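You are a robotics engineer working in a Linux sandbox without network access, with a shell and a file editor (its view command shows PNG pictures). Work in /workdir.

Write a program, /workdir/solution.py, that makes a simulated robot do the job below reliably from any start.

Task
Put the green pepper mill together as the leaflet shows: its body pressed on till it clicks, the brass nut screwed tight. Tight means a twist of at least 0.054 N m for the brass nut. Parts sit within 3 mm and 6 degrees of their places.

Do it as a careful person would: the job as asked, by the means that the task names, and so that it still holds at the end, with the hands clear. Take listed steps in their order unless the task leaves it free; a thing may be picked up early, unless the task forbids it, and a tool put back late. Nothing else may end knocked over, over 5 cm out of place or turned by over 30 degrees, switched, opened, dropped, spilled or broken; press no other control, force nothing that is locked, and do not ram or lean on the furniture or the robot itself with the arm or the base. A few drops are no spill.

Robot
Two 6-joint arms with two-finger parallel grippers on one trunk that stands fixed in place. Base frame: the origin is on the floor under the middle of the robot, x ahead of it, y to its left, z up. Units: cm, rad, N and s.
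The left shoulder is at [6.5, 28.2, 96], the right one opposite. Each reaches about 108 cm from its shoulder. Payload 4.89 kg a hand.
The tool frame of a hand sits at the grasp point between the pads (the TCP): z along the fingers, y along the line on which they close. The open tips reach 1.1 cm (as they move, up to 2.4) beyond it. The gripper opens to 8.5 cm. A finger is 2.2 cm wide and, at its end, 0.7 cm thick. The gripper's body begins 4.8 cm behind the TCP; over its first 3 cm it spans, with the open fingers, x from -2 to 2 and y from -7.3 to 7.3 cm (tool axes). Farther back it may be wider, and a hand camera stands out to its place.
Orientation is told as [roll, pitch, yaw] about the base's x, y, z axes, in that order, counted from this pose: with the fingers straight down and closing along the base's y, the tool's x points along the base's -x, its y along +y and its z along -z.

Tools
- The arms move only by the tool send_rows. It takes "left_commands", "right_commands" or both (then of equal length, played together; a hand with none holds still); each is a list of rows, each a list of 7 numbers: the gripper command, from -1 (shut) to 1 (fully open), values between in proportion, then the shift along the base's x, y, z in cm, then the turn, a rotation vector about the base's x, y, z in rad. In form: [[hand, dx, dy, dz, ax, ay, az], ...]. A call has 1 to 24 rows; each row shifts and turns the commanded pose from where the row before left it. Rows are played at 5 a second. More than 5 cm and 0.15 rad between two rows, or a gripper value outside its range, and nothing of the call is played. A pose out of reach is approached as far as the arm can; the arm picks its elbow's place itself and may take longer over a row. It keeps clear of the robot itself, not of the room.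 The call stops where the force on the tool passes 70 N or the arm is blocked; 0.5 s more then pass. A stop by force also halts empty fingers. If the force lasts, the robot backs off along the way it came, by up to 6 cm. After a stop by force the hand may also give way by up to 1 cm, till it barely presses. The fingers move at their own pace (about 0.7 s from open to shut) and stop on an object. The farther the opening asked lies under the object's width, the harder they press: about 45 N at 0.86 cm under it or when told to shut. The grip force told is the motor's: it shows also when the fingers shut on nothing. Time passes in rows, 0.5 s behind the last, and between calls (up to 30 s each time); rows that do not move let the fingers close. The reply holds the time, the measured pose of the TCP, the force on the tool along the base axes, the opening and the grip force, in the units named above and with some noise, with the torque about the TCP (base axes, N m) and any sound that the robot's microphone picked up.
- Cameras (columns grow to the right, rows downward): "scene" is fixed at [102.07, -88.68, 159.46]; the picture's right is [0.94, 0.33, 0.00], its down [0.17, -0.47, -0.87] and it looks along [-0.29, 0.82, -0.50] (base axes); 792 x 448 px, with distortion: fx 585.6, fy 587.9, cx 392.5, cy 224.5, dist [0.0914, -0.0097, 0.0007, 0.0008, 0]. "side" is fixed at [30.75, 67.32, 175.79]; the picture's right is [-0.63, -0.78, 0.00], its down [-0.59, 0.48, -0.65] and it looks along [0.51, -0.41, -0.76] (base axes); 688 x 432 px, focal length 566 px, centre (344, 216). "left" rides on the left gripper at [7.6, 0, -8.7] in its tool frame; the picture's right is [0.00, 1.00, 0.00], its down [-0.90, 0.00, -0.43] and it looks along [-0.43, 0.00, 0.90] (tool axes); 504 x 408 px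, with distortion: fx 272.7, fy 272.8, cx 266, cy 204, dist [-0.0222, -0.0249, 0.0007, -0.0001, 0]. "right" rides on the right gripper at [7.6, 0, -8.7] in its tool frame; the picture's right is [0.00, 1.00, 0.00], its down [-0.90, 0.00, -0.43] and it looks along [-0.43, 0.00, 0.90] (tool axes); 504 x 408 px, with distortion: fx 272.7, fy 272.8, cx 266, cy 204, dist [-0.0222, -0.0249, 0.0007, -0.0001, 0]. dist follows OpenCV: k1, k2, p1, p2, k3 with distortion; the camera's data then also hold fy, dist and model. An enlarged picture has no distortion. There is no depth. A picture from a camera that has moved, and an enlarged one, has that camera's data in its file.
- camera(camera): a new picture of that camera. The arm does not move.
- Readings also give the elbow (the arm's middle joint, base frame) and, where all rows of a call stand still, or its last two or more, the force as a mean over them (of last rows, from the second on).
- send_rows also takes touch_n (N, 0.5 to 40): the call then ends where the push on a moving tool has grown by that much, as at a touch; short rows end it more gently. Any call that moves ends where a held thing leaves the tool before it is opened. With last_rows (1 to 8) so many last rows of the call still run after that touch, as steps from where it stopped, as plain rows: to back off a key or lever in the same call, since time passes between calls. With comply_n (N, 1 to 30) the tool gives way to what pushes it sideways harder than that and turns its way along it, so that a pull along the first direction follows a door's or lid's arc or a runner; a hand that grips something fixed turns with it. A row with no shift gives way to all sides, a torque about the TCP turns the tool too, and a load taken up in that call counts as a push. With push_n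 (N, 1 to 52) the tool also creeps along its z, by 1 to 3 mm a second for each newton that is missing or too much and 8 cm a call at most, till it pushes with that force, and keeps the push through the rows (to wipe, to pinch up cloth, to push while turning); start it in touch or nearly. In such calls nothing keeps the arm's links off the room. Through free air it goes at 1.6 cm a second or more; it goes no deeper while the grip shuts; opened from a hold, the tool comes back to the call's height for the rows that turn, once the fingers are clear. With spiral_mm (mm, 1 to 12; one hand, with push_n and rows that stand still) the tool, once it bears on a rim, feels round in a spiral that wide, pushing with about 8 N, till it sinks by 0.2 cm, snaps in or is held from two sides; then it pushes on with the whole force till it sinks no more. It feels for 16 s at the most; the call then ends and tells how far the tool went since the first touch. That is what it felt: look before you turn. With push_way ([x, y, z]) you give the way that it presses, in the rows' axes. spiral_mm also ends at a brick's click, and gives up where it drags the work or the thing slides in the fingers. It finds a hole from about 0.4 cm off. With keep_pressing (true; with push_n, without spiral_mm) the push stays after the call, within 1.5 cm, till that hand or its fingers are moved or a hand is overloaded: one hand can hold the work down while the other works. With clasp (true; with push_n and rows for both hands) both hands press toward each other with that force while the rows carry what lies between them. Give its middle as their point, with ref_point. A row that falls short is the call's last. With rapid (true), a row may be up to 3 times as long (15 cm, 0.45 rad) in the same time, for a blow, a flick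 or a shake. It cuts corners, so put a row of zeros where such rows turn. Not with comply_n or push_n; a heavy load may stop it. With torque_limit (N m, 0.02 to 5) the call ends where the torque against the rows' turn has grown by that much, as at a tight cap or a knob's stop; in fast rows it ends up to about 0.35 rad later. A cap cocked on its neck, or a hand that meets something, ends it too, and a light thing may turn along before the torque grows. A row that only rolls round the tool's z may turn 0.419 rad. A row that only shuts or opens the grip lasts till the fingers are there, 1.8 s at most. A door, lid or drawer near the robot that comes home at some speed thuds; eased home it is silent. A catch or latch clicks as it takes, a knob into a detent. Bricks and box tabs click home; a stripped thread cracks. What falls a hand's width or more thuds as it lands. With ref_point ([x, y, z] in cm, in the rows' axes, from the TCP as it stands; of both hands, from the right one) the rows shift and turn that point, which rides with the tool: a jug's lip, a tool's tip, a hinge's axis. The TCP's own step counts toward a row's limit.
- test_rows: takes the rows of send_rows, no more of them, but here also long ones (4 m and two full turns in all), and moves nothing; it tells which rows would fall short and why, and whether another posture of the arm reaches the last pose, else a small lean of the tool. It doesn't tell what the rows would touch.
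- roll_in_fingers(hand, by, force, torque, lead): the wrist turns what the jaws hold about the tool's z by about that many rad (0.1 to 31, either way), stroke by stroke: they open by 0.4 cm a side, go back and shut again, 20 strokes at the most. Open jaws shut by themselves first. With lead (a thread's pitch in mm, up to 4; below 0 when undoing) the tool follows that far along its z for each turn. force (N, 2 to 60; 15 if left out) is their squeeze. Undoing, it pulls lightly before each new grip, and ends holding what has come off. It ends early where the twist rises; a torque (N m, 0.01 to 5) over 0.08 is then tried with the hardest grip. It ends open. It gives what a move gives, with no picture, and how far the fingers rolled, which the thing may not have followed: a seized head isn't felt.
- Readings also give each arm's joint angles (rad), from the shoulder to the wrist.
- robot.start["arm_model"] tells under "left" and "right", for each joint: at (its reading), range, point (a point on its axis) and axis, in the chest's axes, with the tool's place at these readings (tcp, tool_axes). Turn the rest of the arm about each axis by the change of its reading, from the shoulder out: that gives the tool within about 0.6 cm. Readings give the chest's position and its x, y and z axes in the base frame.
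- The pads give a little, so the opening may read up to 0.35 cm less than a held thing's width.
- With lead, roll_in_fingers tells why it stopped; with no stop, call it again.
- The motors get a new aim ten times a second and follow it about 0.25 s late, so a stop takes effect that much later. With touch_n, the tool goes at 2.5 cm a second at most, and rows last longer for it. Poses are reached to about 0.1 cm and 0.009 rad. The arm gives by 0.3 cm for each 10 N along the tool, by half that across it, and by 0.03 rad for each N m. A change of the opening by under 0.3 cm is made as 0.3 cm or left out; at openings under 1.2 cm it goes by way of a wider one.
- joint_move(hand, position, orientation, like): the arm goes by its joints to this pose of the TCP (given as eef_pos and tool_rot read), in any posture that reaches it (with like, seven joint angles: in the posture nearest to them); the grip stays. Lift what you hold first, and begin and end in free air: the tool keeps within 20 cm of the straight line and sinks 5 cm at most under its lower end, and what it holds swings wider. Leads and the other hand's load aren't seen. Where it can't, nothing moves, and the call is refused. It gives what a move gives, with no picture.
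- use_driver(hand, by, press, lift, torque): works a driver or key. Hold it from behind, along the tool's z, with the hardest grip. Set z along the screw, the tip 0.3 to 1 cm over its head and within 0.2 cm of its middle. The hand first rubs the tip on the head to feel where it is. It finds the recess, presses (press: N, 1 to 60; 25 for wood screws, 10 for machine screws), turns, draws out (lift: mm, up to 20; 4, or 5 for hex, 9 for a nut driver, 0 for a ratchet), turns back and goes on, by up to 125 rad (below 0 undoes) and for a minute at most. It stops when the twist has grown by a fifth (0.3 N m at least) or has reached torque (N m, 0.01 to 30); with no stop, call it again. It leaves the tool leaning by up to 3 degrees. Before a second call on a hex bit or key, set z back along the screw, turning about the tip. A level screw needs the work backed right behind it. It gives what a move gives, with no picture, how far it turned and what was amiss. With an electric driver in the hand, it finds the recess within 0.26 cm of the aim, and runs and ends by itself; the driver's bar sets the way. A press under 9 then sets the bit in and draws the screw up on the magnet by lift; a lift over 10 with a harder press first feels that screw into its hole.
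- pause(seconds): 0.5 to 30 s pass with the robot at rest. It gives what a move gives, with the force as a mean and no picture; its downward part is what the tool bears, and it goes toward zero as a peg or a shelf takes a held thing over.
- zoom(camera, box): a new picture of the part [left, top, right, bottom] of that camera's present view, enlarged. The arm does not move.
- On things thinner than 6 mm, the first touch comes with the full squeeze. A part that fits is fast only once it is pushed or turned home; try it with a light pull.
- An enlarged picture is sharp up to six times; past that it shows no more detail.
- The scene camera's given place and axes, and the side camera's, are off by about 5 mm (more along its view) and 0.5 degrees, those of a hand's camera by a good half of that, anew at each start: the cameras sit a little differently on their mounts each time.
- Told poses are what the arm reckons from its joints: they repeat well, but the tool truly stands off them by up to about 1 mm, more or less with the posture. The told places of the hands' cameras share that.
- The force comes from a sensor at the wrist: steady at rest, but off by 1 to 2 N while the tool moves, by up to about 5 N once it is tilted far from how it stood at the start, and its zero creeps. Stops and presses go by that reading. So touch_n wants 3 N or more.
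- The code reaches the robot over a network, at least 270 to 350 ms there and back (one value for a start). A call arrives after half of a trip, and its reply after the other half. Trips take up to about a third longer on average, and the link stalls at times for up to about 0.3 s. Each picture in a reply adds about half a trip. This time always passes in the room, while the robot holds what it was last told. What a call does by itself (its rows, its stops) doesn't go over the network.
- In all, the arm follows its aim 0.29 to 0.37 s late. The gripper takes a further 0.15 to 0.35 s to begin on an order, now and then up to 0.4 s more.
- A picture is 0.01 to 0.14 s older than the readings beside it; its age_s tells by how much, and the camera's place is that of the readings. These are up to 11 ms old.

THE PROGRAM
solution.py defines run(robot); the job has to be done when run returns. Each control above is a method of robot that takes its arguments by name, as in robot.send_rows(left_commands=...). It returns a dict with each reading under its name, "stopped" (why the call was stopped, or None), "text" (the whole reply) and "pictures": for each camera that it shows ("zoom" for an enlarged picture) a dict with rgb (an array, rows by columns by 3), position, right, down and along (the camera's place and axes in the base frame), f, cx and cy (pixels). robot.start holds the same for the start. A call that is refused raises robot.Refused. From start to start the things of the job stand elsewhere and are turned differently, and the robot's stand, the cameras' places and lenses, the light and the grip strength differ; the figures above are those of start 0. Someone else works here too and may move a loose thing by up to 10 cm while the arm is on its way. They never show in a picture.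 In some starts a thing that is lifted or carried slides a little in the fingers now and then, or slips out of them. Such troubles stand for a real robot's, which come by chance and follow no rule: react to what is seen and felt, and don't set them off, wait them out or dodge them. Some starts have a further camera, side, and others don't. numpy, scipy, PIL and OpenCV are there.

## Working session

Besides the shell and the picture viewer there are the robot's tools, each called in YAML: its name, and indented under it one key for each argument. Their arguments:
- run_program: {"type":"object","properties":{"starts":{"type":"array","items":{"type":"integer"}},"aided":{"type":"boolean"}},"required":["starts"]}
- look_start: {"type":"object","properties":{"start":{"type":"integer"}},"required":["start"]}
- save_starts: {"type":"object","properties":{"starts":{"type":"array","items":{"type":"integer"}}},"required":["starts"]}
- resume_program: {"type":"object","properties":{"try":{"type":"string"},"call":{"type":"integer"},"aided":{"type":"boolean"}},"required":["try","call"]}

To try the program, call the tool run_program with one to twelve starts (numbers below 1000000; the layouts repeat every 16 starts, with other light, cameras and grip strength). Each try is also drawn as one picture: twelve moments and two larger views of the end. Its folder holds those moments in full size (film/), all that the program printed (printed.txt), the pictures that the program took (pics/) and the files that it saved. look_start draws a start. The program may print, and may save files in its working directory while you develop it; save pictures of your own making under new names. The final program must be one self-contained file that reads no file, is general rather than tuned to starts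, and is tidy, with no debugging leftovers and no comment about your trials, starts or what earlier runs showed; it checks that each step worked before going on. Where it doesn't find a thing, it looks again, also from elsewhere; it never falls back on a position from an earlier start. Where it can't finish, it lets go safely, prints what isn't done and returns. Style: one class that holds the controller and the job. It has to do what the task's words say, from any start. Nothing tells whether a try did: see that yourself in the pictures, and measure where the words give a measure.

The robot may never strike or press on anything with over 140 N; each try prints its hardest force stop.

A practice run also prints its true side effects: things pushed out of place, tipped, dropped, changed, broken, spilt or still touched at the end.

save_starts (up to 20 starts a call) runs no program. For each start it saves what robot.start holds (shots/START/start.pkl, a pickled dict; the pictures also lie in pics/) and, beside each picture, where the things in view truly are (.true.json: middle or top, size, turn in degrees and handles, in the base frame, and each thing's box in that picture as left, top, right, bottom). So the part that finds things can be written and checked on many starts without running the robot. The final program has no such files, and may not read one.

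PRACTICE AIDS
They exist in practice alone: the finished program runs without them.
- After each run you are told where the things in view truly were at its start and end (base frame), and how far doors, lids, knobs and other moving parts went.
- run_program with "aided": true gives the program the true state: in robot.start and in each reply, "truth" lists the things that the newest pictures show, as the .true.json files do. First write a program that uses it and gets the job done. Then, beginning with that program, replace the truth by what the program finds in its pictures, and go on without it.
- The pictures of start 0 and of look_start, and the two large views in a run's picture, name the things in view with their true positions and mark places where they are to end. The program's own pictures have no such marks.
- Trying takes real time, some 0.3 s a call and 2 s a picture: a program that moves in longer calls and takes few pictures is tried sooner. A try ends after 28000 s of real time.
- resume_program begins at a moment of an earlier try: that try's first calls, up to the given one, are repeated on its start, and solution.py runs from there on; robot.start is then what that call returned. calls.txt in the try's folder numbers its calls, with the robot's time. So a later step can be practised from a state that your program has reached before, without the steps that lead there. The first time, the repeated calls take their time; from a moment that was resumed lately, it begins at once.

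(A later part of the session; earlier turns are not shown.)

```bash
cd /workdir && cat src/c_cam* src/d_fit* src/e_find*
```

```text
# ------------------------------------------------------------------ pictures

def camera_pose(picture):
    pose = shift(*picture["position"])
    pose[:3, :3] = Rotation.from_matrix(np.transpose([picture[axis] for axis in ("right", "down", "along")])).as_matrix()
    return pose


def project(view, points):
    """Columns, rows and depths of points in a picture."""
    x, y, z = np.moveaxis((points - view["pose"][:3, 3]) @ view["pose"][:3, :3], -1, 0)
    depth = np.maximum(z, 1e-3)
    return view["cx"] - 0.5 + view["f"] * x / depth, view["cy"] - 0.5 + view["f"] * y / depth, z


def rays(view, columns, rows):
    x, y = (columns + 0.5 - view["cx"]) / view["f"], (rows + 0.5 - view["cy"]) / view["f"]
    return np.stack([x, y, np.ones_like(x)], -1) @ view["pose"][:3, :3].T


def on_level(view, columns, rows, height):
    """Where the rays of these pixels meet a level plane."""
    eye, way = view["pose"][:3, 3], rays(view, columns, rows)
    return eye + way * ((height - eye[2]) / way[..., 2])[..., None]


def sample(image, columns, rows):
    """Bilinear values at a 2-d array of pixel places; zero outside the picture."""
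    return cv2.remap(image, columns.astype(np.float32), rows.astype(np.float32), cv2.INTER_LINEAR)


def blur(image, sigma):
    return cv2.GaussianBlur(image, (0, 0), sigma)


def clear_of_hand(view):
    """1 where the picture shows the room, 0 where it shows the hand that bears the camera."""
    if "clear" not in view:
        clear = np.ones(view["rgb"].shape[:2], np.float32)
        corners = np.array(list(itertools.product((-1, 1), repeat=3)))
        for _, to_local, half in hand_solids(view["tool"], view["opening"]):
            columns, rows, depth = project(view, mapped(inverted(to_local), corners * half))
            outline = np.clip(np.stack([columns, rows], -1)[depth > 0.3], -2e4, 2e4)
            cv2.fillConvexPoly(clear, cv2.convexHull(outline.astype(np.int32)), 0)
        view["clear"] = cv2.erode(clear, np.ones((9, 9)))
    return view["clear"]


def level_grid(xs, ys, height):
    return np.stack(np.meshgrid(xs, ys, [height], indexing="ij"), -1)[:, :, 0]


def from_above(view, image, grid):
    """An image of a view redrawn on a level grid, and where on the grid it is valid."""
    columns, rows, depth = project(view, grid)
    return sample(image, columns, rows), (sample(clear_of_hand(view), columns, rows) > 0.99) & (depth > 1)


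def small_motion(values):
    """The pose for three shifts and a rotation vector."""
    pose = shift(*values[:3])
    pose[:3, :3] = Rotation.from_rotvec(values[3:6]).as_matrix()
    return pose


def grain_matches(views, height, search):
    """Pairs of pixels in two views that show the same speck of the counter."""
    step, half = 0.08, 20
    reach = int(search / step)
    grid = level_grid(np.arange(48, 100, step), np.arange(-36, 36, step), height)
    grains = []
    for view in views:
        grey, valid = from_above(view, np.log(view["rgb"].astype(np.float32).mean(2) + 15), grid)
        grain = np.clip(blur(grey, 1.0) - blur(grey, 7.0), -0.12, 0.12)
        grains.append((grain, ndimage.minimum_filter(valid, 2 * (half + reach) + 1, mode="constant")))
    matches = []
    for (a, (first, first_valid)), (b, (second, second_valid)) in itertools.combinations(enumerate(grains), 2):
        found = []
        for i, j in np.argwhere((first_valid & second_valid)[::36, ::36]) * 36:
            wide = half + reach
            score = cv2.matchTemplate(second[i - wide:i + wide + 1, j - wide:j + wide + 1],
                                      first[i - half:i + half + 1, j - half:j + half + 1], cv2.TM_CCOEFF_NORMED)
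            _, best, _, (v, u) = cv2.minMaxLoc(score)
            if best > 0.55 and 0 < u < 2 * reach and 0 < v < 2 * reach:
                offset = [k - reach + peak_offset(*line) for k, line in
                          ((u, score[u - 1:u + 2, v]), (v, score[u, v - 1:v + 2]))]
                found.append([grid[i, j], grid[i, j] + step * np.array([*offset, 0])])
        if len(found) >= 6:
            found = np.array(found)
            matches.append((a, b, project(views[a], found[:, 0])[:2], project(views[b], found[:, 1])[:2]))
    return matches


def peak_offset(before, peak, after):
    return 0.5 * (before - after) / min(before - 2 * peak + after, -1e-9)


def calibrate(views, height):
    """The camera's error on its mount, the counter's height, and how many specks agree on them."""
    values = np.array([0, 0, 0, 0, 0, 0, height], float)
    spread = np.array([0.4, 0.4, 0.4, 0.008, 0.008, 0.008, 5.0])
    start = values.copy()

    def moved(values):
        return [dict(view, pose=view["told"] @ small_motion(values)) for view in views]

    def gaps(values):
        now = moved(values)
        return np.concatenate([(on_level(now[a], *first, values[6]) - on_level(now[b], *second, values[6]))[:, :2]
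                               for a, b, first, second in matches])

    for search in (1.8, 0.5):
        matches = grain_matches(moved(values), values[6], search)
        if not matches:
            return np.eye(4), height, 0
        for scale in (0.3, 0.05):
            values = least_squares(lambda v: np.append(gaps(v), 0.03 * (v - start) / spread), values,
                                   loss="cauchy", f_scale=scale, x_scale=spread).x
    return small_motion(values), values[6], int(np.sum(length(gaps(values)) < 0.1))

# ------------------------------------------------- fitting shapes to pictures

@functools.lru_cache(None)
def section(stack):
    """Filled half-section of stacked parts, 50 cells to the cm, a little shrunk."""
    image = np.zeros((1100, 200), np.uint8)
    for name, height in stack:
        outline = (np.array(PROFILE[name])[:, :2] + [0, height + 1]) * 50
        cv2.fillPoly(image, [np.round(outline).astype(np.int32)], 1)
    return cv2.erode(image, np.ones((5, 5))) > 0


def profile_edges(profile, eye):
    """Points and tangents of the rims and outlines that a turned shape shows to an eye."""
    corners = np.array(profile)
    start, run = corners[:, :2], np.roll(corners[:, :2], -1, 0) - corners[:, :2]
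    normals = unit(run[:, ::-1] * [1, -1])
    away, bearing = np.hypot(eye[0], eye[1]), np.arctan2(eye[1], eye[0])
    points, tangents = [], []
    for k, (radius, height) in enumerate(start):
        angle = bearing + np.linspace(0, 2 * np.pi, int(12 + 22 * radius), endpoint=False)
        before, after = (n[0] * (away * np.cos(angle - bearing) - radius) + n[1] * (eye[2] - height) > 0
                         for n in normals[[k - 1, k]])
        angle = angle[(before | after if corners[k, 2] else before != after) & (radius > 0)]
        points.append(np.stack([radius * np.cos(angle), radius * np.sin(angle), height + 0 * angle], -1))
        tangents.append(np.stack([-np.sin(angle), np.cos(angle), 0 * angle], -1))
        count = int(round(length(run[k]) / 0.22))
        if normals[k, 0] > 0.05 and count:
            radius, height = (start[k] + run[k] * (np.arange(count)[:, None] + 0.5) / count).T
            cosine = (radius[0] - normals[k, 1] * (eye[2] - height[0]) / normals[k, 0]) / max(away, 1e-6)
            for angle in bearing + np.arccos(cosine) * np.array([-1, 1]) if abs(cosine) < 1 else ():
                points.append(np.stack([radius * np.cos(angle), radius * np.sin(angle), height], -1))
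                tangents.append(np.tile(unit(np.append(run[k, 0] * np.array([np.cos(angle), np.sin(angle)]),
                                                       run[k, 1])), (count, 1)))
    return np.concatenate(points), np.concatenate(tangents)


def part_edges(name, eye):
    points, tangents = profile_edges(PROFILE[name], eye)
    if name != "shaft":
        return points, tangents
    half, bottom, top = SQUARE
    turned = (points[:, 2] < bottom + 0.05) | (points[:, 2] > top - 0.05)
    square = np.array([(x, y, z) for x in (-half, half) for y in (-half, half) for z in np.arange(bottom + 0.3, top, 0.4)
                       if max(x * (eye[0] - x), y * (eye[1] - y)) > 0] or np.zeros((0, 3)))
    return np.concatenate([points[turned], square]), np.concatenate([tangents[turned], np.tile(UP, (len(square), 1))])


def sight_lines(points, eye, reach):
    steps = np.linspace(0.06, 1, 48) ** 2 * reach + 0.05
    return points[:, None] + unit(eye - points)[:, None] * steps[:, None]


def turned_shape(*stack):
    """The edge model of parts, given as (name, height), that stand on one axis."""
    def edges(eye):
        pieces = [part_edges(name, eye - height * UP) for name, height in stack]
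        points = np.concatenate([piece[0] + height * UP for piece, (_, height) in zip(pieces, stack)])
        tangents = np.concatenate([piece[1] for piece in pieces])
        path, filled = sight_lines(points, eye, 9.0), section(stack)
        row = np.clip(np.round((path[..., 2] + 1) * 50), 0, filled.shape[0] - 1).astype(int)
        column = np.clip(np.round(length(path[..., :2]) * 50), 0, filled.shape[1] - 1).astype(int)
        seen = ~filled[row, column].any(1)
        return points[seen], tangents[seen]
    return edges


def wire_shape(lines):
    """The edge model of straight lines, each given by its two ends."""
    points, tangents = [], []
    for start, end in np.array(lines, float):
        count = max(4, int(length(end - start) / 0.15))
        points.append(start + (end - start) * (np.arange(count)[:, None] + 0.5) / count)
        tangents.append(np.tile(unit(end - start), (count, 1)))
    return lambda eye: (np.concatenate(points), np.concatenate(tangents))


def tones(view):
    """Brightness and two colour differences, on a logarithmic scale."""
    red, green, blue = np.moveaxis(np.log(view["rgb"].astype(np.float32) + 14), -1, 0)
    return np.stack([(red + green + blue) / 3, 2.0 * (red - green), 1.3 * (green - blue)], -1)


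def edge_peaks(view, points, tangents, reach):
    """For each model point the way across its edge, and offsets and strengths of picture edges that way."""
    if "slopes" not in view:
        smooth = blur(view.get("tones", tones(view)), 1.3)
        view["slopes"] = np.gradient(smooth, axis=1), np.gradient(smooth, axis=0)
    across = unit(np.cross(points - view["pose"][:3, 3], tangents))
    pixel = np.median(project(view, points)[2]) / view["f"]
    offsets = np.linspace(-reach, reach, 2 * int(np.clip(reach / pixel, 8, 160)) + 1)
    columns, rows, _ = project(view, points[:, None] + across[:, None] * offsets[:, None])
    way = unit(np.stack([columns[:, -1] - columns[:, 0], rows[:, -1] - rows[:, 0]]).T).T[:, :, None, None]
    right, down = (sample(slope, columns, rows) for slope in view["slopes"])
    contrast = length(right * way[0] + down * way[1]) - 0.8 * length(down * way[0] - right * way[1])
    before, here, after = contrast[:, :-2], contrast[:, 1:-1], contrast[:, 2:]
    peaks = np.where((here > before) & (here >= after) & (here > 0), here, 0)
    places = offsets[1:-1] + (offsets[1] - offsets[0]) * 0.5 * (after - before) / np.maximum(2 * here - before - after, 1e-9)
    best = np.argsort(-peaks, 1)[:, :8]
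    peaks, places = np.take_along_axis(peaks, best, 1), np.take_along_axis(places, best, 1)
    return across, np.where(peaks > 0, places, 9.0), peaks ** 2 / (peaks ** 2 + 0.022 ** 2)


def shown_edges(shape, pose, view, hiders):
    """The model's points and tangents that a picture can show."""
    eye = view["pose"][:3, 3]
    points, tangents = shape(mapped(inverted(pose), eye[None])[0])
    points, tangents = mapped(pose, points), tangents @ pose[:3, :3].T
    columns, rows, depth = project(view, points)
    height, width = view["rgb"].shape[:2]
    shown = (columns > 3) & (columns < width - 4) & (rows > 3) & (rows < height - 4) & (depth > 2)
    path = sight_lines(points, eye, 0.8 * np.median(length(points - eye)))
    for solid in [*hiders, *view.get("hiders", ())]:
        shown &= distance(path, solid).min(1) > 0
    return points[shown], tangents[shown]


def fit(shape, pose, views, spread, pivot=None, hiders=()):
    """Move a shape onto the edges in pictures.

    spread tells how far it is expected to shift along and to turn about the axes of pivot.
    Gives the pose and its support: the share of the shape's edges that the pictures bear out (nan if all are hidden).
    """
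    pivot = pose if pivot is None else pivot
    spread, found, support = np.array(spread, float), np.zeros(6), 0.0
    random = np.random.default_rng(0)

    def placed(values):
        return pivot @ small_motion(values * spread) @ inverted(pivot) @ pose

    for starts, width in ((240, 2.5), (24, 0.6), (1, 0.0)):
        gains, places, strengths = [], [], []
        for view in views:
            points, tangents = shown_edges(shape, placed(found), view, hiders)
            if len(points) < 12:
                continue
            across, arms = unit(np.cross(points - view["pose"][:3, 3], tangents)), points - pivot[:3, 3]
            gain = np.hstack([across @ pivot[:3, :3], np.cross(arms, across) @ pivot[:3, :3]]) * spread
            _, place, strength = edge_peaks(view, points, tangents, 0.15 + width * length(gain).max())
            gains.append(gain), places.append(place + (gain @ found)[:, None]), strengths.append(strength)
        if not gains:
            return pose, np.nan
        gain, place, strength = (np.concatenate(rows) for rows in (gains, places, strengths))
        if starts > 1:
            some = random.permutation(len(gain))[:160]
            gain, place, strength = gain[some], place[some], strength[some]
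        guesses = found + 0.5 * width * random.normal(size=(starts, 6)) * (np.arange(starts) > 0)[:, None]
        for tolerance in np.geomspace(0.04 + 0.05 * width, 0.03, 8):
            for keep in (False, True):
                misses = place - (guesses @ gain.T)[..., None]
                weights = strength * np.exp(-0.5 * (misses / tolerance) ** 2)
                shares = weights.max(-1).mean(-1)
                if keep:
                    order = np.argsort(0.5 * dot(guesses, guesses) - 60 * shares)[:max(1, 2 * len(guesses) // 3)]
                    guesses, support = guesses[order], float(shares[order[0]])
                    continue
                weights *= 60 / len(gain) / tolerance ** 2 / np.maximum(weights.sum(-1, keepdims=True), 1)
                normal = np.einsum("hn,ni,nj->hij", weights.sum(-1), gain, gain, optimize=True) + np.eye(6)
                guesses = np.linalg.solve(normal, (dot(weights, place) @ gain)[..., None])[..., 0]
        found = guesses[0]
    return placed(found), support


def imprint(shape, pose, view):
    """The edge model of a part as one picture shows it, which is truer than its drawing from that side."""
    points, tangents = shown_edges(shape, pose, view, ())
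    if len(points) < 24:
        return shape
    across, places, strengths = edge_peaks(view, points, tangents, 0.15)
    strengths = strengths * np.exp(-0.5 * (places / 0.05) ** 2)
    clear = strengths.max(1) > 0.2
    points = points + across * np.take_along_axis(places, strengths.argmax(1)[:, None], 1)
    edges = mapped(inverted(pose), points[clear]), tangents[clear] @ pose[:3, :3]
    return lambda eye: edges

# ------------------------------------------------ finding things by colour

CELL = 0.25
MAP_X, MAP_Y = np.arange(42, 108, CELL), np.arange(-46, 46, CELL)


def likeness(view, colour):
    if colour not in view:
        middle, spread = COLOUR[colour]
        offset = (blur(tones(view), 0.7) - view["counter tones"] - middle) / spread
        view[colour] = np.exp(-0.5 * dot(offset, offset)).astype(np.float32)
    return view[colour]


def colour_map(views, colour, height):
    """How much each cell of a level plane has this colour, over all views that show it."""
    total, count = 0.0, 0.0
    for view in views:
        values, valid = from_above(view, likeness(view, colour), level_grid(MAP_X, MAP_Y, height))
        total, count = total + values * valid, count + valid
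    return (total / np.maximum(count, 1)).astype(np.float32)


def patch_scores(colours, half_length, half_width, yaw=0.0, hole=0.0):
    """How well a patch of the colour with round ends stands out at each cell."""
    x, y = np.mgrid[-36:37, -36:37] * CELL
    along, across = x * np.cos(yaw) + y * np.sin(yaw), y * np.cos(yaw) - x * np.sin(yaw)
    radius = np.hypot(np.maximum(abs(along) - half_length + half_width, 0), across)
    inside, around = (radius < half_width) & (radius >= hole), abs(radius - half_width - 1.1) < 0.5
    return cv2.filter2D(colours, -1, inside / inside.sum() - 0.9 * around / around.sum(), borderType=cv2.BORDER_CONSTANT)


def best_cells(scores, count, least):
    """(score, x, y, layer) of the highest peaks in a stack of score maps."""
    top = scores.max(0)
    cells = np.argwhere((top == ndimage.maximum_filter(top, 21)) & (top > least))
    peaks = [(top[i, j], MAP_X[i], MAP_Y[j], int(scores[:, i, j].argmax())) for i, j in cells]
    return sorted(peaks, reverse=True)[:count]


def upright_sightings(views, name, level):
    radius, heights = {"rack": (3.0, [1.8]), "body": (2.2, [2, 5, 8])}.get(name) or (RADIUS[name], [0.65 * HEIGHT[name]])
    scores = [patch_scores(colour_map(views, COLOUR_OF[name], level + height), radius, radius, hole=1.0 * (name == "ring"))
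              for height in heights]
    return [(score, x, y, None) for score, x, y, _ in best_cells(np.min(scores, 0)[None], 5, 0.08)]


def sightings(views, name, level):
    """Likely places of a thing, best first, as (score, x, y, yaw); yaw is None unless it is long and lies."""
    found = upright_sightings(views, "rack" if name == "shaft" else name, level)
    if name not in ("body", "shaft"):
        return found
    half_width, step = (2.4, 12) if name == "body" else (0.4, 3)
    yaws = np.radians(np.arange(0, 180, step))
    colours = colour_map(views, COLOUR_OF[name], level + half_width + 0.3)
    scores = np.array([patch_scores(colours, HEIGHT[name] / 2, half_width, yaw) for yaw in yaws])
    lying = [(score, x, y, yaws[k]) for score, x, y, k in best_cells(scores, 2, 0.1)]
    return found[:1] + lying + found[1:2] if name == "shaft" else sorted(found[:2] + lying, reverse=True, key=lambda s: s[0])


def counter_edge(bare):
    """The x at which the counter begins, from the map of its colour."""
    across = np.percentile(bare[:, abs(MAP_Y) < 25], 65, axis=1)
    return float(MAP_X[np.argmax(ndimage.gaussian_filter1d(across, 2, order=1) * (MAP_X < 85))])


def open_counter(bare):
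    """How far each cell lies from the counter's edge and from anything larger than a part."""
    small = cv2.getStructuringElement(cv2.MORPH_ELLIPSE, (45, 45))
    free = cv2.morphologyEx((blur(bare, 1.5) > 0.3).astype(np.uint8), cv2.MORPH_CLOSE, small)
    return ndimage.distance_transform_edt(np.pad(free, 1))[1:-1, 1:-1] * CELL


def leaflet_pose(views, level, edge):
    """The pose of the leaflet's easel on the counter, or None."""
    depth, half, height, ridge = LEAFLET

    def border(grow):
        """Points round the leaning board, so far outside its edges."""
        slope = np.array([ridge + depth, 0, height])
        ups, alongs = np.linspace(-grow, length(slope) + grow, 12), np.linspace(-half - grow, half + grow, 12)
        return np.array([[-depth, y, 0] + up * unit(slope) for up in ups for y in alongs
                         if up in ups[[0, -1]] or y in alongs[[0, -1]]])

    def card(poses, points):
        least = np.full((len(poses), len(points)), 2.0)
        for view in views:
            values, valid = from_above(view, likeness(view, "card"), mapped(poses, points))
            least = np.where(valid, np.minimum(least, values), least)
        return np.where(least < 2, least - 0.3, 0).mean(1)

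    best = np.array([edge + depth + 5, 0.0, 0.0])
    for margin, spans, counts in ((1.5, (5, 60, 0), (6, 61, 1)), (0.6, (2.4, 2.4, 0.14), (13, 13, 11))):
        trials = best + list(itertools.product(*(np.linspace(-s, s, n) for s, n in zip(spans, counts))))
        poses = turn("z", trials[:, 2])
        poses[:, :3, 3] = trials * [1, 1, 0] + level * UP
        scores = card(poses, border(-margin)) - card(poses, border(margin))
        best = trials[scores.argmax()]
    return poses[scores.argmax()] if scores.max() > 0.1 else None


@functools.lru_cache(None)
def rests(name):
    """The poses in which a part can rest, over the point under its middle, the most upright first."""
    outline = np.array([(s * r, z) for r, z, _ in PROFILE[name] for s in (-1, 1)], np.float32)
    hull = cv2.convexHull(outline)[:, 0].astype(float)
    middle, poses = np.array([0, HEIGHT[name] / 2]), {}
    for start, end in zip(hull, np.roll(hull, -1, 0)):
        way = unit(end - start)
        normal = np.array([way[1], -way[0]])
        if normal[0] > -1e-6 and -0.3 < (middle - start) @ way < length(end - start) + 0.3:
            angle = np.arctan2(abs(normal[0]), -normal[1])
            poses[angle] = shift(z=(start - middle) @ normal) @ turn("y", angle) @ shift(z=-middle[1])
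    return [poses[angle] for angle in sorted(poses) if name != "shaft" or is_lying(poses[angle])]
```

```bash
cd /workdir && cat src/e_grasp* src/f_job* src/g_move*
```

```text
# ---------------------------------------------------------- parts and grasps

def middle(name, pose):
    return pose[:3, 3] + pose[:3, 2] * BANDS[name][-1][2] / 2


def solids_of(things):
    return [cylinder(pose, *band) for name, pose in things.items() for band in BANDS[name]]


def outline_of(things):
    """Points on the outsides of things."""
    angles = np.linspace(0, 2 * np.pi, 6, endpoint=False)
    return np.concatenate([mapped(pose, np.array([(radius * np.cos(a), radius * np.sin(a), z) for a in angles
                                                  for radius, bottom, top in BANDS[name]
                                                  for z in np.linspace(bottom, top, 2 + int((top - bottom) / 4))]))
                           for name, pose in things.items()])


def spheres_of(name, pose):
    """Rows of x, y, z and radius that roughly cover a part."""
    rows = []
    for radius, bottom, top in BANDS[name]:
        inset = min(0.6 * radius, (top - bottom) / 2)
        heights = np.linspace(bottom + inset, top - inset, 1 + int((top - bottom) / 2))
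        rows += [(*(pose[:3, 3] + z * pose[:3, 2]), 0.3 + 1.1 * radius) for z in heights]
    return np.array(rows)


def without(things, *names):
    return {name: pose for name, pose in things.items() if name not in names}


def grasp(name, tilt, height, depth, across=0.0):
    """The tool in a part's frame: the pads reach depth past the part's axis at this height."""
    return shift(z=height) @ pointing(tilt, 0) @ shift(-across, 0, depth - finger_reach(WIDTH[name]))


def corner_grasp(name, tilt, height):
    """A grasp with the pads' lowest corner at this height."""
    across = PAD_HALF_WIDTH * np.clip(tilt / 28, -1, 1)
    return grasp(name, tilt, height + (PAD_HALF_WIDTH - abs(across)) * abs(np.sin(np.radians(tilt))), 0, across)


@functools.lru_cache(None)
def grasps(name):
    """The ways to hold a part, the best first."""
    if name in ("shaft", "body", "top"):
        tilts, height, depth = {"shaft": ((40, 50, 62), 7.0, 1.25), "body": ((50, 60, 72), 6.3, 1.65),
                                "top": ((0, 20, 40, -20), 2.5, 1.6)}[name]
        return [grasp(name, tilt, height, depth) for tilt in tilts]
    tilts, height = {"foot": ((0, 20, 40, -20), 1.72), "ring": ((42, 50), 1.0), "spring": ((42, 50), 0.7),
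                     "guide": ((0, 20, 40, -20), 1.63), "nut": ((0, 20, 40, -20), 0.35)}[name]
    return [corner_grasp(name, tilt, height) for tilt in tilts]


@functools.lru_cache(None)
def all_grasps(name):
    """Those, and further ways that only serve to move a part or to turn it over."""
    if name in ("foot", "guide"):
        return grasps(name)
    height, depth = {"shaft": (7.0, 0.45), "ring": (0.9, 0.6), "spring": (1.75, 0.42), "body": (6.3, 1.2),
                     "top": (2.4, 1.3), "nut": (1.0, 0.45)}[name]
    more = [grasp(name, tilt, height, depth, across) for tilt in (50, 130) for across in (-0.7, 0, 0.7)]
    more += [grasp(name, 90, height, depth)]
    if HEIGHT[name] < 5:
        more += [corner_grasp(name, tilt, HEIGHT[name] / 4) for tilt in (0, 20, -20)]
        more += [grasp(name, 180, min(height, HEIGHT[name] / 2), depth)]
    return grasps(name) + more


def rise_at_mill(name):
    """How far above its seat a part is clear of the mill."""
    return (HEIGHT["foot"] if name == "shaft" else SHAFT_TIP) + 2.5 - SEAT[name]


def straight(start, end, step):
    """Poses along a straight way, at most step apart."""
    way, rotation = end[:3, 3] - start[:3, 3], rotation_between(start, end)
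    shares = np.linspace(0, 1, 2 + int(max(length(way) / step, length(rotation) / 0.1)))
    poses = turn(unit(rotation), shares * length(rotation)) @ start
    poses[:, :3, 3] = start[:3, 3] + shares[:, None] * way
    return poses


def barrier(gap):
    """Grows steeply as a gap closes; RISKY is reached at about half a centimetre."""
    return np.maximum(gap - 0.3, 0.01) ** -2.0


def nearest_gap(points, radii, centres, sizes):
    """The least gap between two sets of spheres, for each of the leading entries."""
    squares = dot(points, points)[..., None] + dot(centres, centres)[..., None, :] - 2 * points @ np.swapaxes(centres, -1, -2)
    return (np.sqrt(np.maximum(squares, 0)) - radii[:, None] - sizes).min((-1, -2))


def arm_spheres(hand, joints, opening, load=()):
    """Centres and radii of the spheres over an arm, its hand and its load, in that order."""
    tools, centres, radii = arm_at(SIDE[hand], joints)
    carried = np.vstack([hand_spheres(opening), *load])
    return np.concatenate([centres, mapped(tools, carried[:, :3])], -2), np.append(radii, carried[:, 3])


RISKY = 25.0
AZIMUTHS = np.radians(np.arange(0, 360, 15))
HOME = {hand: shift(36, 30 * side, 122) @ DOWNWARD for hand, side in SIDE.items()}
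SURVEY = ((56, 8, 5, 0), (66, 14, 15, -45), (62, 8, -10, -115), (60, -2, 15, 40), (70, 8, 28, 0))
SURVEY_HEIGHT, USUAL_COUNTER = 121.5, 90.0
SURE = dict(dict.fromkeys(SEAT, 0.62), shaft=0.45, mill=0.4)
NUDGES = ((0, 0), (0, 0), (0.1, 0), (-0.1, 0), (0, 0.1), (0, -0.1))
TWISTS = tuple((0, 0, np.radians(angle)) for angle in (0, 22, 45, -22, 10, -35))
PITCH, NUT_TRAVEL = 0.7, 0.5
ATTEMPTS = 5
SEARCH_ORDER = ("shaft", "body", "top", "foot", "guide", "ring", "nut", "spring")


class MillAssembler:
    """Controls both arms and builds the mill. A step that fails raises RuntimeError and is tried anew."""

    def __init__(self, robot):
        self.robot, self.reading = robot, robot.start
        self.asked = dict.fromkeys(SIDE, FULL_OPENING)
        self.bias = dict.fromkeys(SIDE, np.zeros(3))
        self.camera_error = dict.fromkeys(SIDE, np.eye(4))
        self.height_error = dict.fromkeys(SIDE, 0.0)
        self.mount = {hand: inverted(camera_pose(robot.start["pictures"][hand])) @ self.tool(hand) for hand in SIDE}
        self.counter_tones = {}
        self.level, self.edge, self.free_counter = USUAL_COUNTER, None, None
        self.counter, self.furniture = [], []
        self.things, self.built = {}, []
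        self.held, self.imprint = {}, None

    # ------------------------------------------------------------ planning

    def risk(self, hand, joints, opening, things, snug=None, load=(), other=None):
        """How close postures come to anything. The counter and the things named in snug may be neared closely."""
        risks = barrier(joint_room(joints))
        reachable = risks < 4 * RISKY
        points, radii = arm_spheres(hand, joints[reachable], opening, load)
        groups = [(self.counter, 1 if snug is None else 4), (self.furniture, 1)]
        groups += [(solids_of({name: pose}), 4 if name in (snug or ()) else 1) for name, pose in things.items()]
        total = barrier(2 + nearest_gap(points[:, ARM_SPHERES:ARM_SPHERES + BULKY_SPHERES],
                                        radii[ARM_SPHERES:ARM_SPHERES + BULKY_SPHERES], points[:, :14], radii[:14]))
        for solids, weight in groups:
            if solids:
                total += barrier(weight * np.min([(distance(points, solid) - radii).min(-1) for solid in solids], 0))
        if load:
            total += np.clip(self.edge + 3 - points[:, -len(load[0]):, 0].mean(1), 0, 2)
        if other is not None:
            total += barrier(nearest_gap(points, radii, *other))
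        risks[reachable] += total
        return risks

    def visit_risk(self, hand, name, tools, rise, things, snug=()):
        """The risk of taking up or setting down a part at each of these tool poses."""
        backed = np.array([shift(z=-way) for way in (0, BACK_OFF / 2, BACK_OFF)])
        raised = np.array([shift(z=way) for way in np.linspace(0, rise, 2 + int(rise / 7))[1:]])
        risks = np.zeros(len(tools))
        for poses, opening in ((tools[:, None] @ backed, WIDTH[name] + SLACK), (raised @ tools[:, None], WIDTH[name])):
            alive = risks < RISKY
            joints = joints_for(SIDE[hand], poses[alive])
            jumps = abs(np.diff(joints, axis=1)).max((1, 2), initial=0) > 1.5
            found = self.risk(hand, joints, opening, without(things, name), snug).max(1) + RISKY * jumps
            risks[alive] = np.maximum(risks[alive], found)
        return risks

    def best_pickup(self, hand, name, hold, things):
        """(risk, tool in the part's frame) for the best way round to take a part with this grasp."""
        holds = turn("z", AZIMUTHS[::6] if name == "shaft" else AZIMUTHS) @ hold
        tools = things[name] @ holds
        sight = np.linspace(self.eye(hand, tools), things[name][:3, 3] + 0.3 * UP, 20)
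        hidden = np.any([distance(sight, solid).min(0) < 0 for solid in solids_of(without(things, name))], 0)
        risks = self.visit_risk(hand, name, tools, 4.0, things) + 2.0 * hidden
        return risks.min(), holds[risks.argmin()]

    def best_placing(self, hand, name, hold, goal, things, on_mill):
        """(risk, part's pose) for the best way round to set down a part at a goal."""
        poses = shift(*goal[:3, 3]) @ turn("z", AZIMUTHS) @ shift(*-goal[:3, 3]) @ goal
        if not on_mill:
            outline = mapped(poses, outline_of({name: np.eye(4)}))
            gaps = [distance(outline, solid) for solid in solids_of(without(things, name)) + self.furniture]
            risks = barrier(np.min([*gaps, outline[..., 0] - self.edge], axis=(0, 2)))
            risks += self.visit_risk(hand, name, shift(z=0.3) @ poses @ hold, 4.0, things)
        else:
            stack = list(SEAT)[:list(SEAT).index(name)]
            risks = self.visit_risk(hand, name, shift(z=0.3) @ poses @ hold, rise_at_mill(name), things, stack)
            if name == "top":
                risks = ndimage.maximum_filter1d(risks, 7, mode="wrap")
        return risks.min(), poses[risks.argmin()]

    def best_way(self, name, things, goal, on_mill=True):
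        """(risk, hand, tool in the part's frame) for the best way to bring a part to a goal in one go."""
        best = (RISKY, None, None)
        for rank, hold in enumerate(grasps(name)):
            for hand in SIDE:
                if 0.4 * rank < best[0]:
                    risk, turned = self.best_pickup(hand, name, hold, things)
                    risk += 0.4 * rank
                    if risk < best[0]:
                        risk += self.best_placing(hand, name, turned, goal, things, on_mill)[0]
                        best = min(best, (risk, hand, turned), key=lambda way: way[0])
        return best

    def best_pair(self, site, things):
        """(risk, turning hand, its pose, the other hand's pose) for tightening the nut at a site."""
        best = (RISKY, None, None, None)
        over = site @ shift(z=SEAT["nut"]) @ turn("z", AZIMUTHS) @ grasps("nut")[0]
        for hand in SIDE:
            joints = joints_for(SIDE[hand], over)
            turning = np.median(self.risk(hand, joints, WIDTH["nut"] + SLACK, without(things, "nut"), SEAT))
            points, radii = arm_spheres(hand, joints[::3], WIDTH["nut"] + SLACK)
            swept = points[:, :ARM_SPHERES + BULKY_SPHERES].reshape(-1, 3), np.tile(radii[:ARM_SPHERES + BULKY_SPHERES], 8)
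            for tilt in (85, 75) if turning < best[0] else ():
                holds = site @ shift(z=SEAT["top"]) @ turn("z", AZIMUTHS) @ grasp("top", tilt, 2.2, 0.9)
                poses = holds[:, None] @ np.array([shift(z=-way) for way in (0, BACK_OFF)])
                risks = self.risk(OTHER[hand], joints_for(-SIDE[hand], poses), FULL_OPENING - 1, without(things, "top"),
                                  SEAT, other=swept).max(1) + turning + 0.03 * (85 - tilt)
                best = min(best, (risks.min(), hand, over[abs(joints[:, 5]).argmin()], holds[risks.argmin()]),
                           key=lambda pair: pair[0])
        return best

    def free_spots(self, name, count):
        """Points on the bare counter with room for a part, the roomiest and handiest first."""
        grid = level_grid(MAP_X, MAP_Y, self.level)
        others = solids_of(without(self.things, name)) + self.furniture
        room = np.min([self.free_counter - 1, *(distance(grid + UP, solid) for solid in others)], 0)
        scores = np.minimum(room, 8) - 0.15 * np.hypot(np.maximum(grid[..., 0] - 68, 0) * 2, grid[..., 1])
        scores[room < max(RADIUS[name], HEIGHT[name] / 3) + 1.2] = -np.inf
        spots = []
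        while len(spots) < count and np.isfinite(scores.max()):
            spots.append(grid[np.unravel_index(scores.argmax(), scores.shape)])
            scores[length(grid - spots[-1]) < 5] = -np.inf
        return spots

    def resting_places(self, name):
        """(cost, pose) for places where a part may be set down; standing is better than lying."""
        return [(5.0 * is_lying(rest), shift(*spot) @ rest) for spot in self.free_spots(name, 6) for rest in rests(name)
                if lean(rest) < 120]

    def site_risk(self, site):
        """The summed risk of building the mill on a foot that stands at this pose."""
        things, total = dict(self.things, foot=site), 0.0
        for name in ORDER:
            goal = site @ shift(z=SEAT[name])
            risk = self.best_way(name, things, goal)[0]
            if risk >= RISKY:
                risk = 6 + min(self.best_placing(hand, name, grasps(name)[0], goal, things, True)[0] for hand in SIDE)
            things[name], total = goal, total + risk
        return total + 2 * self.best_pair(site, things)[0]

    def travel_risk(self, hand, joints):
        """The risk of postures for an arm as it is now, with its load, and with the other arm where it is."""
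        other, (name, held) = OTHER[hand], self.held.get(hand, (None, None))
        return self.risk(hand, joints, self.opening(hand), without(self.things, name), load=[spheres_of(name, held)] if name else (),
                         other=arm_spheres(other, joints_for(SIDE[other], self.tool(other)), self.opening(other)))

    def route(self, hand, goal):
        """Postures between which straight joint moves bring the tool to a pose without touching anything."""
        side, start = SIDE[hand], self.tool(hand)
        inward = unit((SHOULDER * [1, side, 1] - goal[:3, 3]) * [1, 1, 0])
        detours = [shift(*(back * inward + up * UP)) @ end @ shift(z=-out) for end in (start, goal) for back, up, out in
                   ((0, 5, 0), (0, 12, 0), (0, 22, 0), (0, 0, 8), (8, 8, 0), (8, 18, 0), (18, 22, 0), (20, 8, 0))]
        nodes = joints_for(side, np.array([start, goal, HOME[hand], shift(18, -16 * side, 2) @ HOME[hand], *detours]))
        mixed = np.hstack([nodes[4:, :3], np.roll(nodes[4:, 3:], len(detours) // 2, 0)])
        nodes = np.vstack([nodes, mixed])
        risks = self.travel_risk(hand, nodes)
        if risks[1] > 8 * RISKY:
            raise RuntimeError(f"the {hand} arm can't go there")
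        limit = max(4.0, 1.05 * risks[:2].max())
        nodes = nodes[risks <= limit]
        spans = length((nodes[:, None] - nodes) * JOINT_LEVER)
        costs, known = spans + 12.0, set()
        while True:
            totals, before = dijkstra(costs, indices=0, return_predecessors=True)
            if totals[1] > 1e6:
                raise RuntimeError(f"there is no free way for the {hand} arm")
            path = [1]
            while path[0]:
                path.insert(0, before[path[0]])
            fresh = set(zip(path, path[1:])) - known
            if not fresh:
                return nodes[path]
            for a, b in fresh:
                risks = self.travel_risk(hand, np.linspace(nodes[a], nodes[b], 3 + int(spans[a, b] / 1.2)))
                costs[a, b] = 12 + spans[a, b] * (1 + 1.5 * risks.mean()) if risks.max() <= limit else 1e7
            known |= fresh

    # -------------------------------------------------------------- moving

    def act(self, control, **arguments):
        """Use a control of the robot, keep its readings, and notice when a part has left the fingers."""
        self.reading = reply = getattr(self.robot, control)(**arguments)
        if self.held and "left the tool" in str(reply["stopped"]):
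            self.reading = self.robot.pause(seconds=1.0)
        for hand, (name, _) in list(self.held.items()):
            if self.reading[hand + "_opening"] < 0.4 * WIDTH[name]:
                del self.held[hand]
                self.things.pop(name, None)
                raise RuntimeError(f"the {name} slipped out of the fingers")
        return reply

    def tool(self, hand):
        pose = shift(*(self.reading[hand + "_eef_pos"] + self.bias[hand]))
        pose[:3, :3] = Rotation.from_euler("xyz", self.reading[hand + "_tool_rot"]).as_matrix()
        return pose @ DOWNWARD

    def opening(self, hand):
        return round(float(self.reading[hand + "_opening"]), 1)

    def send(self, hand, steps, **limits):
        """Play steps (shift and turn) with the grip as it is; tells whether they ran to their end."""
        rows = [[2 * self.asked[hand] / FULL_OPENING - 1, *map(float, step)] for step in steps]
        return not any(self.act("send_rows", **{hand + "_commands": rows[k:k + 24]}, **limits)["stopped"]
                       for k in range(0, len(rows), 24))

    def follow(self, hand, poses, **limits):
        steps = np.hstack([np.diff(poses[:, :3, 3], axis=0), rotation_between(poses[:-1], poses[1:])])
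        return self.send(hand, steps, **limits)

    def slide(self, hand, goal, step=1.5, **limits):
        """Move the tool straight to a pose; tells whether it got there."""
        return self.follow(hand, straight(self.tool(hand), goal, step), **limits)

    def go(self, hand, goal):
        """Move the tool to a pose, round whatever is in the way."""
        postures = self.route(hand, goal)
        for start, end in zip(postures, postures[1:]):
            for count in itertools.count(2):
                poses = arm_at(SIDE[hand], np.linspace(start, end, count))[0]
                if (length(np.diff(poses[:, :3, 3], axis=0)).max() < 3.5
                        and length(rotation_between(poses[:-1], poses[1:])).max() < 0.13):
                    break
            if not self.follow(hand, poses):
                raise RuntimeError(f"the {hand} arm was stopped: {self.reading['stopped']}")

    def set_opening(self, hand, width):
        if abs(width - self.asked[hand]) > 0.01:
            self.asked[hand] = min(width, FULL_OPENING)
            self.send(hand, np.zeros((1, 6)))

    def park(self, hand):
        if length(self.tool(hand)[:3, 3] - HOME[hand][:3, 3]) > 3:
            self.go(hand, HOME[hand])
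```

```bash
cd /workdir && cat src/h_look*
```

```text
    # ------------------------------------------------------------- looking

    def in_picture(self, hand, tools, points):
        """Pixel places, in the hand camera's own picture, of points seen from tool poses."""
        lens = self.robot.start["pictures"][hand]
        seen = mapped(self.mount[hand] @ inverted(tools), points)
        slopes = np.clip(seen[..., :2] / np.maximum(seen[..., 2:], 1), -1.1, 1.1)
        squared, (k1, k2) = dot(slopes, slopes)[..., None], lens.get("dist", (0, 0))[:2]
        return slopes * (1 + k1 * squared + k2 * squared ** 2) * lens["f"] + [lens["cx"], lens["cy"]]

    def picture_size(self, hand):
        return np.array(self.robot.start["pictures"][hand]["rgb"].shape[1::-1])

    def load_solids(self, hand, tool):
        return [solid for name, held in [self.held.get(hand, (None, None))] if name
                for solid in solids_of({name: tool @ held})]

    def eye(self, hand, tools):
        return (tools @ inverted(self.mount[hand]))[..., :3, 3]

    def look(self, hand, points=None, margin=0.8):
        """A picture from a hand's camera, enlarged to some points or else of all that it sees."""
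        size = self.picture_size(hand)
        centre = half = size / 2
        if points is not None:
            pixels = self.in_picture(hand, self.tool(hand), np.vstack([points + margin * way for way in np.eye(3)]
                                                                      + [points - margin * way for way in np.eye(3)]))
            low, high = np.clip(pixels.min(0), 0, size), np.clip(pixels.max(0), 0, size)
            half = half * np.clip(max((high - low) / size), 1 / 6, 1)
            centre = np.clip((low + high) / 2, half, size - half)
        picture = self.robot.zoom(camera=hand, box=np.round([*(centre - half), *(centre + half)]).astype(int).tolist())
        picture = picture["pictures"]["zoom"]
        view = {key: picture[key] for key in ("rgb", "f", "cx", "cy")}
        view.update(told=camera_pose(picture), opening=self.opening(hand))
        self.correct(hand, view)
        self.bias[hand] = view["tool"][:3, 3] - self.reading[hand + "_eef_pos"]
        return view

    def correct(self, hand, view):
        """Give a view the camera's true pose, as far as it is known."""
        pose = shift(z=self.height_error[hand]) @ view["told"] @ self.camera_error[hand]
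        tool = pose @ self.mount[hand]
        view.update(pose=pose, tool=tool, hiders=hand_solids(tool, view["opening"]) + self.load_solids(hand, tool))
        view["counter tones"] = self.counter_tones.get(hand)

    def visibility(self, hand, tool, targets):
        """The share of the targets' outsides that a hand's camera would see from a tool pose."""
        points = outline_of(targets)
        pixels = self.in_picture(hand, tool, points)
        seen = ((pixels > 8) & (pixels < self.picture_size(hand) - 8)).all(-1)
        lines = points[:, None] + (self.eye(hand, tool) - points)[:, None] * np.linspace(0.03, 0.9, 36)[:, None]
        others = without(self.things, *targets, *(name for name, _ in self.held.values()))
        for solid in hand_solids(tool, self.opening(hand)) + self.load_solids(hand, tool) + solids_of(others) + self.furniture:
            seen &= distance(lines, solid).min(1) > 0
        return seen.mean()

    def go_to_see(self, hand, targets, near, ranges=(24, 30), unlike=None, lowest=0.0):
        """Bring the camera to where it sees the targets well: close to one tool pose, from another side than a second."""
        points = outline_of(targets)
        centre = (points.min(0) + points.max(0)) / 2
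        stances = [near - shift(*near[:3, 3]) + np.eye(4)]
        stances += [pointing(tilt, azimuth) for tilt in (0, 20, 40) for azimuth in range(0, 360, 30)]
        sights = [inverted(self.mount[hand]) @ shift(*(far * unit(np.array([across, down, 1]))))
                  for far in ranges for across in (-0.4, 0, 0.4) for down in (-0.15, 0.15, 0.4)]
        tools = np.array([shift(*centre) @ stance @ shift(*-sight[:3, 3]) for stance in stances for sight in sights])
        joints = joints_for(SIDE[hand], tools)
        costs = length((joints - joints_for(SIDE[hand], near)) * JOINT_LEVER) + 60 * length(rotation_between(tools, near))
        costs += 25 * self.travel_risk(hand, joints)
        costs += 400 * (np.minimum(tools[:, 2, 3], self.eye(hand, tools)[:, 2]) < lowest)
        if unlike is not None:
            apart = length(unit(self.eye(hand, tools) - centre) - unit(self.eye(hand, unlike) - centre))
            costs += 400 * np.maximum(0.6 - apart, 0)
        best = (400.0, None)
        for k in np.argsort(costs):
            if costs[k] < best[0]:
                best = min(best, (costs[k] + 150 * (1 - self.visibility(hand, tools[k], targets)), k))
        if best[1] is None:
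            raise RuntimeError(f"the {hand} hand finds no place to look from")
        self.go(hand, tools[best[1]])

    def overview(self, hand):
        """Pictures of the whole counter from above."""
        views = []
        for x, y, tilt, azimuth in SURVEY:
            self.go(hand, shift(x, y * SIDE[hand], SURVEY_HEIGHT) @ pointing(tilt, azimuth * SIDE[hand]))
            views.append(self.look(hand))
        return views

    def calibrate_hand(self, hand):
        """Find how the camera sits, from the counter's grain and from the open fingers."""
        self.park(OTHER[hand])
        self.set_opening(hand, FULL_OPENING)
        views = self.overview(hand)
        self.camera_error[hand], level, agreeing = calibrate(views, self.level)
        if agreeing < 40:
            self.camera_error[hand], level = np.eye(4), self.level
        elif not self.counter_tones:
            self.level = level
        self.height_error[hand] = self.level - level
        grid = level_grid(np.arange(68, 88, 0.5), np.arange(-20, 20, 0.5), self.level)
        self.counter_tones[hand] = np.median(np.concatenate(
            [values[valid] for values, valid in (from_above(view, tones(view), grid) for view in views)]), 0)
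        tool = self.tool(hand)
        fingers = self.look(hand, mapped(tool, np.reshape(PAD_LINES, (-1, 3))), margin=0.8)
        found, support = fit(wire_shape(PAD_LINES), fingers["tool"], [dict(fingers, hiders=())], (0.4, 0.4, 0.4, 0, 0, 0))
        found = found if support > 0.5 else tool
        found[:3, :3] = tool[:3, :3]
        self.mount[hand] = inverted(fingers["pose"]) @ found
        for view in views:
            self.correct(hand, view)
        return views

    def map_counter(self):
        """Calibrate both cameras, and find the counter, what stands round it, and every part."""
        views = [view for hand in ("right", "left") for view in self.calibrate_hand(hand)]
        bare = colour_map(views, "counter", self.level)
        self.edge, self.free_counter = counter_edge(bare), open_counter(bare)
        self.counter = [box(shift(self.edge + 39, 0, self.level / 2), (40, 200, self.level / 2))]
        self.furniture = [box(shift(self.edge + back + 20, 0, self.level), (20, 200, height))
                          for back, height in ((28, 9), (38, 30))]
        leaflet = leaflet_pose(views, self.level, self.edge)
        if leaflet is not None:
            self.furniture.append(wedge(leaflet, *LEAFLET))
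        self.take_stock("left", views)

    def take_stock(self, hand, views=()):
        """Find the mill and all loose parts; for those that one hand doesn't find, the other looks too."""
        missing = [name for name in SEARCH_ORDER if name not in self.built[1:]]
        for hand, views in ((hand, views), (OTHER[hand], ())):
            if missing:
                self.park(OTHER[hand])
                views = views or self.overview(hand)
                for _, x, y, _ in sightings(views, "rack", self.level)[:1]:
                    self.things["rack"] = shift(x, y, self.level)
                missing = [name for name in missing if not self.identify(hand, name, views)]
        if missing:
            raise RuntimeError(f"the {' and the '.join(missing)} can't be seen")

    def group(self, name, pose):
        """The poses of a part and, with the foot, of all that is built on it."""
        return {part: pose @ shift(z=SEAT[part]) for part in self.built} if name in self.built else {name: pose}

    def mill(self):
        return self.group("foot", self.things["foot"])

    def is_on_mill(self, name, pose):
        return bool(self.built) and name != "foot" and length((middle(name, pose) - self.things["foot"][:3, 3])[:2]) < 2

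    def fit_part(self, name, pose, views, reach, tipping=0.0):
        """(pose, support) of a part near a pose; it stays at rest unless it may tip."""
        parts = self.group(name, np.eye(4))
        turning = min(0.2 * reach, 0.14) if is_lying(pose) or "shaft" in parts else 0.0
        lengthwise = reach * (4 if name == "shaft" and is_lying(pose) else 1)
        pivot = shift(*middle(name, pose)) @ turn("z", np.arctan2(pose[1, 2], pose[0, 2]))
        others = without(self.things, *parts, *(part for part, _ in self.held.values()), "rack" * (name == "shaft"))
        return fit(turned_shape(*((part, place[2, 3]) for part, place in parts.items())), pose, views,
                   (lengthwise, reach, 0.1 + tipping, tipping, tipping, turning), pivot, solids_of(others))

    def guesses(self, name, views):
        """For each place where a part may be, the poses that it may have there."""
        if name in self.things and not self.is_on_mill(name, self.things[name]):
            yield [self.things[name]]
        if self.built and name == list(SEAT)[len(self.built)]:
            yield [self.things["foot"] @ shift(z=SEAT[name] + height) for height in (0, 0.8)]
        lying = [rest for rest in rests(name) if is_lying(rest)]
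        for _, x, y, yaw in sightings(views, "body" if name == "foot" and "body" in self.built else name, self.level):
            if name in self.built:
                poses = [np.eye(4)]
            elif yaw is not None:
                poses = [turn("z", way) @ rest for rest in lying for way in (yaw, yaw + np.pi)]
            elif name == "shaft":
                poses = [shift(z=SHAFT_IN_RACK) @ turn("z", way) for way in np.radians([0, 22, 45, 67])]
            else:
                poses = [rest for rest in rests(name) if not is_lying(rest)]
                poses += [turn("z", way) @ rest for rest in lying for way in AZIMUTHS[::2] if name != "body"]
            if self.is_vacant(name, shift(x, y, self.level) @ poses[0]):
                yield [shift(x, y, self.level) @ pose for pose in poses]

    def is_vacant(self, name, pose):
        """Whether a part can be at this pose: on the counter, and not inside another thing."""
        taken = solids_of(without(self.things, "rack", *self.group(name, pose))) + self.furniture[1:]
        point = middle(name, pose)
        return self.is_on_mill(name, pose) or point[0] > self.edge - 1 and all(distance(point, solid) > 0 for solid in taken)

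    def identify(self, hand, name, views):
        """Look closely at the places where a part may be; tells whether it was found."""
        best, sure = (None, 0.0), SURE[name if name not in self.built[:-1] else "mill"]
        reach = 1.4 if "body" in self.group(name, np.eye(4)) else 0.6
        for poses in self.guesses(name, views):
            target = self.group(name, poses[0])
            if self.visibility(hand, self.tool(hand), target) < 0.9:
                self.go_to_see(hand, target, self.tool(hand), (38, 44), lowest=self.level + SHAFT_TIP + 5)
            view = self.look(hand, outline_of(target), margin=1 + 2 * reach)
            for count, pose in enumerate(poses):
                pose, support = self.fit_part(name, pose, [view], reach, 0.15 * self.is_on_mill(name, pose))
                if self.is_vacant(name, pose):
                    best = max(best, (pose, support + 0.05 * (lean(pose) < 10)), key=lambda guess: guess[1])
                if count and best[1] > sure and name != "shaft":
                    break
            if best[1] > sure:
                break
        if best[1] > 0.75 * sure:
            self.things.update(self.group(name, best[0]))
        return best[1] > 0.75 * sure

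    def track(self, hand, name, views, reach):
        """Add a picture of a loose part, or of the foot with all that is on it, to those taken; update its pose."""
        views.append(self.look(hand, outline_of(self.group(name, self.things[name])), margin=0.4 + reach))
        pose, _ = self.fit_part(name, self.things[name], views, reach, 0.1 * self.is_on_mill(name, self.things[name]))
        if self.fit_part(name, pose, views[-1:], 0.02)[1] < 0.65 * SURE[name if name not in self.built[:-1] else "mill"]:
            raise RuntimeError(f"the {name} isn't where it was")
        self.things.update(self.group(name, pose))

    def locate_mill(self, hand, near):
        """Measure the mill's place from two sides; if it has been moved, look round for it first."""
        for last_try in (False, True):
            before, views = self.things["foot"], []
            try:
                for reach in (0.5, 0.2):
                    self.go_to_see(hand, self.mill(), near, unlike=views[0]["tool"] if views else None)
                    self.track(hand, "foot", views, reach)
                return
            except RuntimeError:
                if last_try or not self.identify(hand, "foot", [self.look(hand)]):
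                    raise
                near = shift(*(self.things["foot"] - before)[:3, 3]) @ near

    def picture_of_hold(self, hand):
        name, held = self.held[hand]
        points = outline_of({name: np.eye(4)}) * [1, 1, min(1, 8 / HEIGHT[name])]
        view = self.look(hand, mapped(self.tool(hand) @ held, points), margin=0.8)
        view["hiders"] = hand_solids(view["tool"], view["opening"]) + solids_of(without(self.things, name, "rack" * (name == "shaft")))
        return view

    def learn_hold(self, hand):
        """Note how a part that has just been gripped looks between the fingers."""
        view, (name, held) = self.picture_of_hold(hand), self.held[hand]
        shape = turned_shape((name, 0.0))
        pose, _ = fit(shape, view["tool"] @ held, [view], (0.02, 0.04, 0.02, 0.004, 0.004, 0.004), view["tool"])
        self.held[hand], self.imprint = (name, inverted(view["tool"]) @ pose), imprint(shape, pose, view)

    def check_hold(self, hand):
        """See how the held part sits now: as before, slid along its axis, or slid and turned between the pads."""
        view, (name, held) = self.picture_of_hold(hand), self.held[hand]
        contact = view["tool"] @ shift(z=finger_reach(WIDTH[name]) - 0.8) @ turn("y", np.arctan2(held[0, 2], held[2, 2]))
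        fits = [fit(self.imprint, view["tool"] @ held, [view], spread, contact) for spread in (
            (0.01, 0.03, 0.01, 0.003, 0.003, 0.003), (0.03, 0.03, 0.35, 0.003, 0.005, 0.003), (0.35, 0.04, 0.35, 0.02, 0.15, 0.02))]
        pose, _ = fits[np.argmax(np.nan_to_num([support for _, support in fits]) - [0, 0.05, 0.12])]
        self.held[hand] = name, inverted(view["tool"]) @ pose
```

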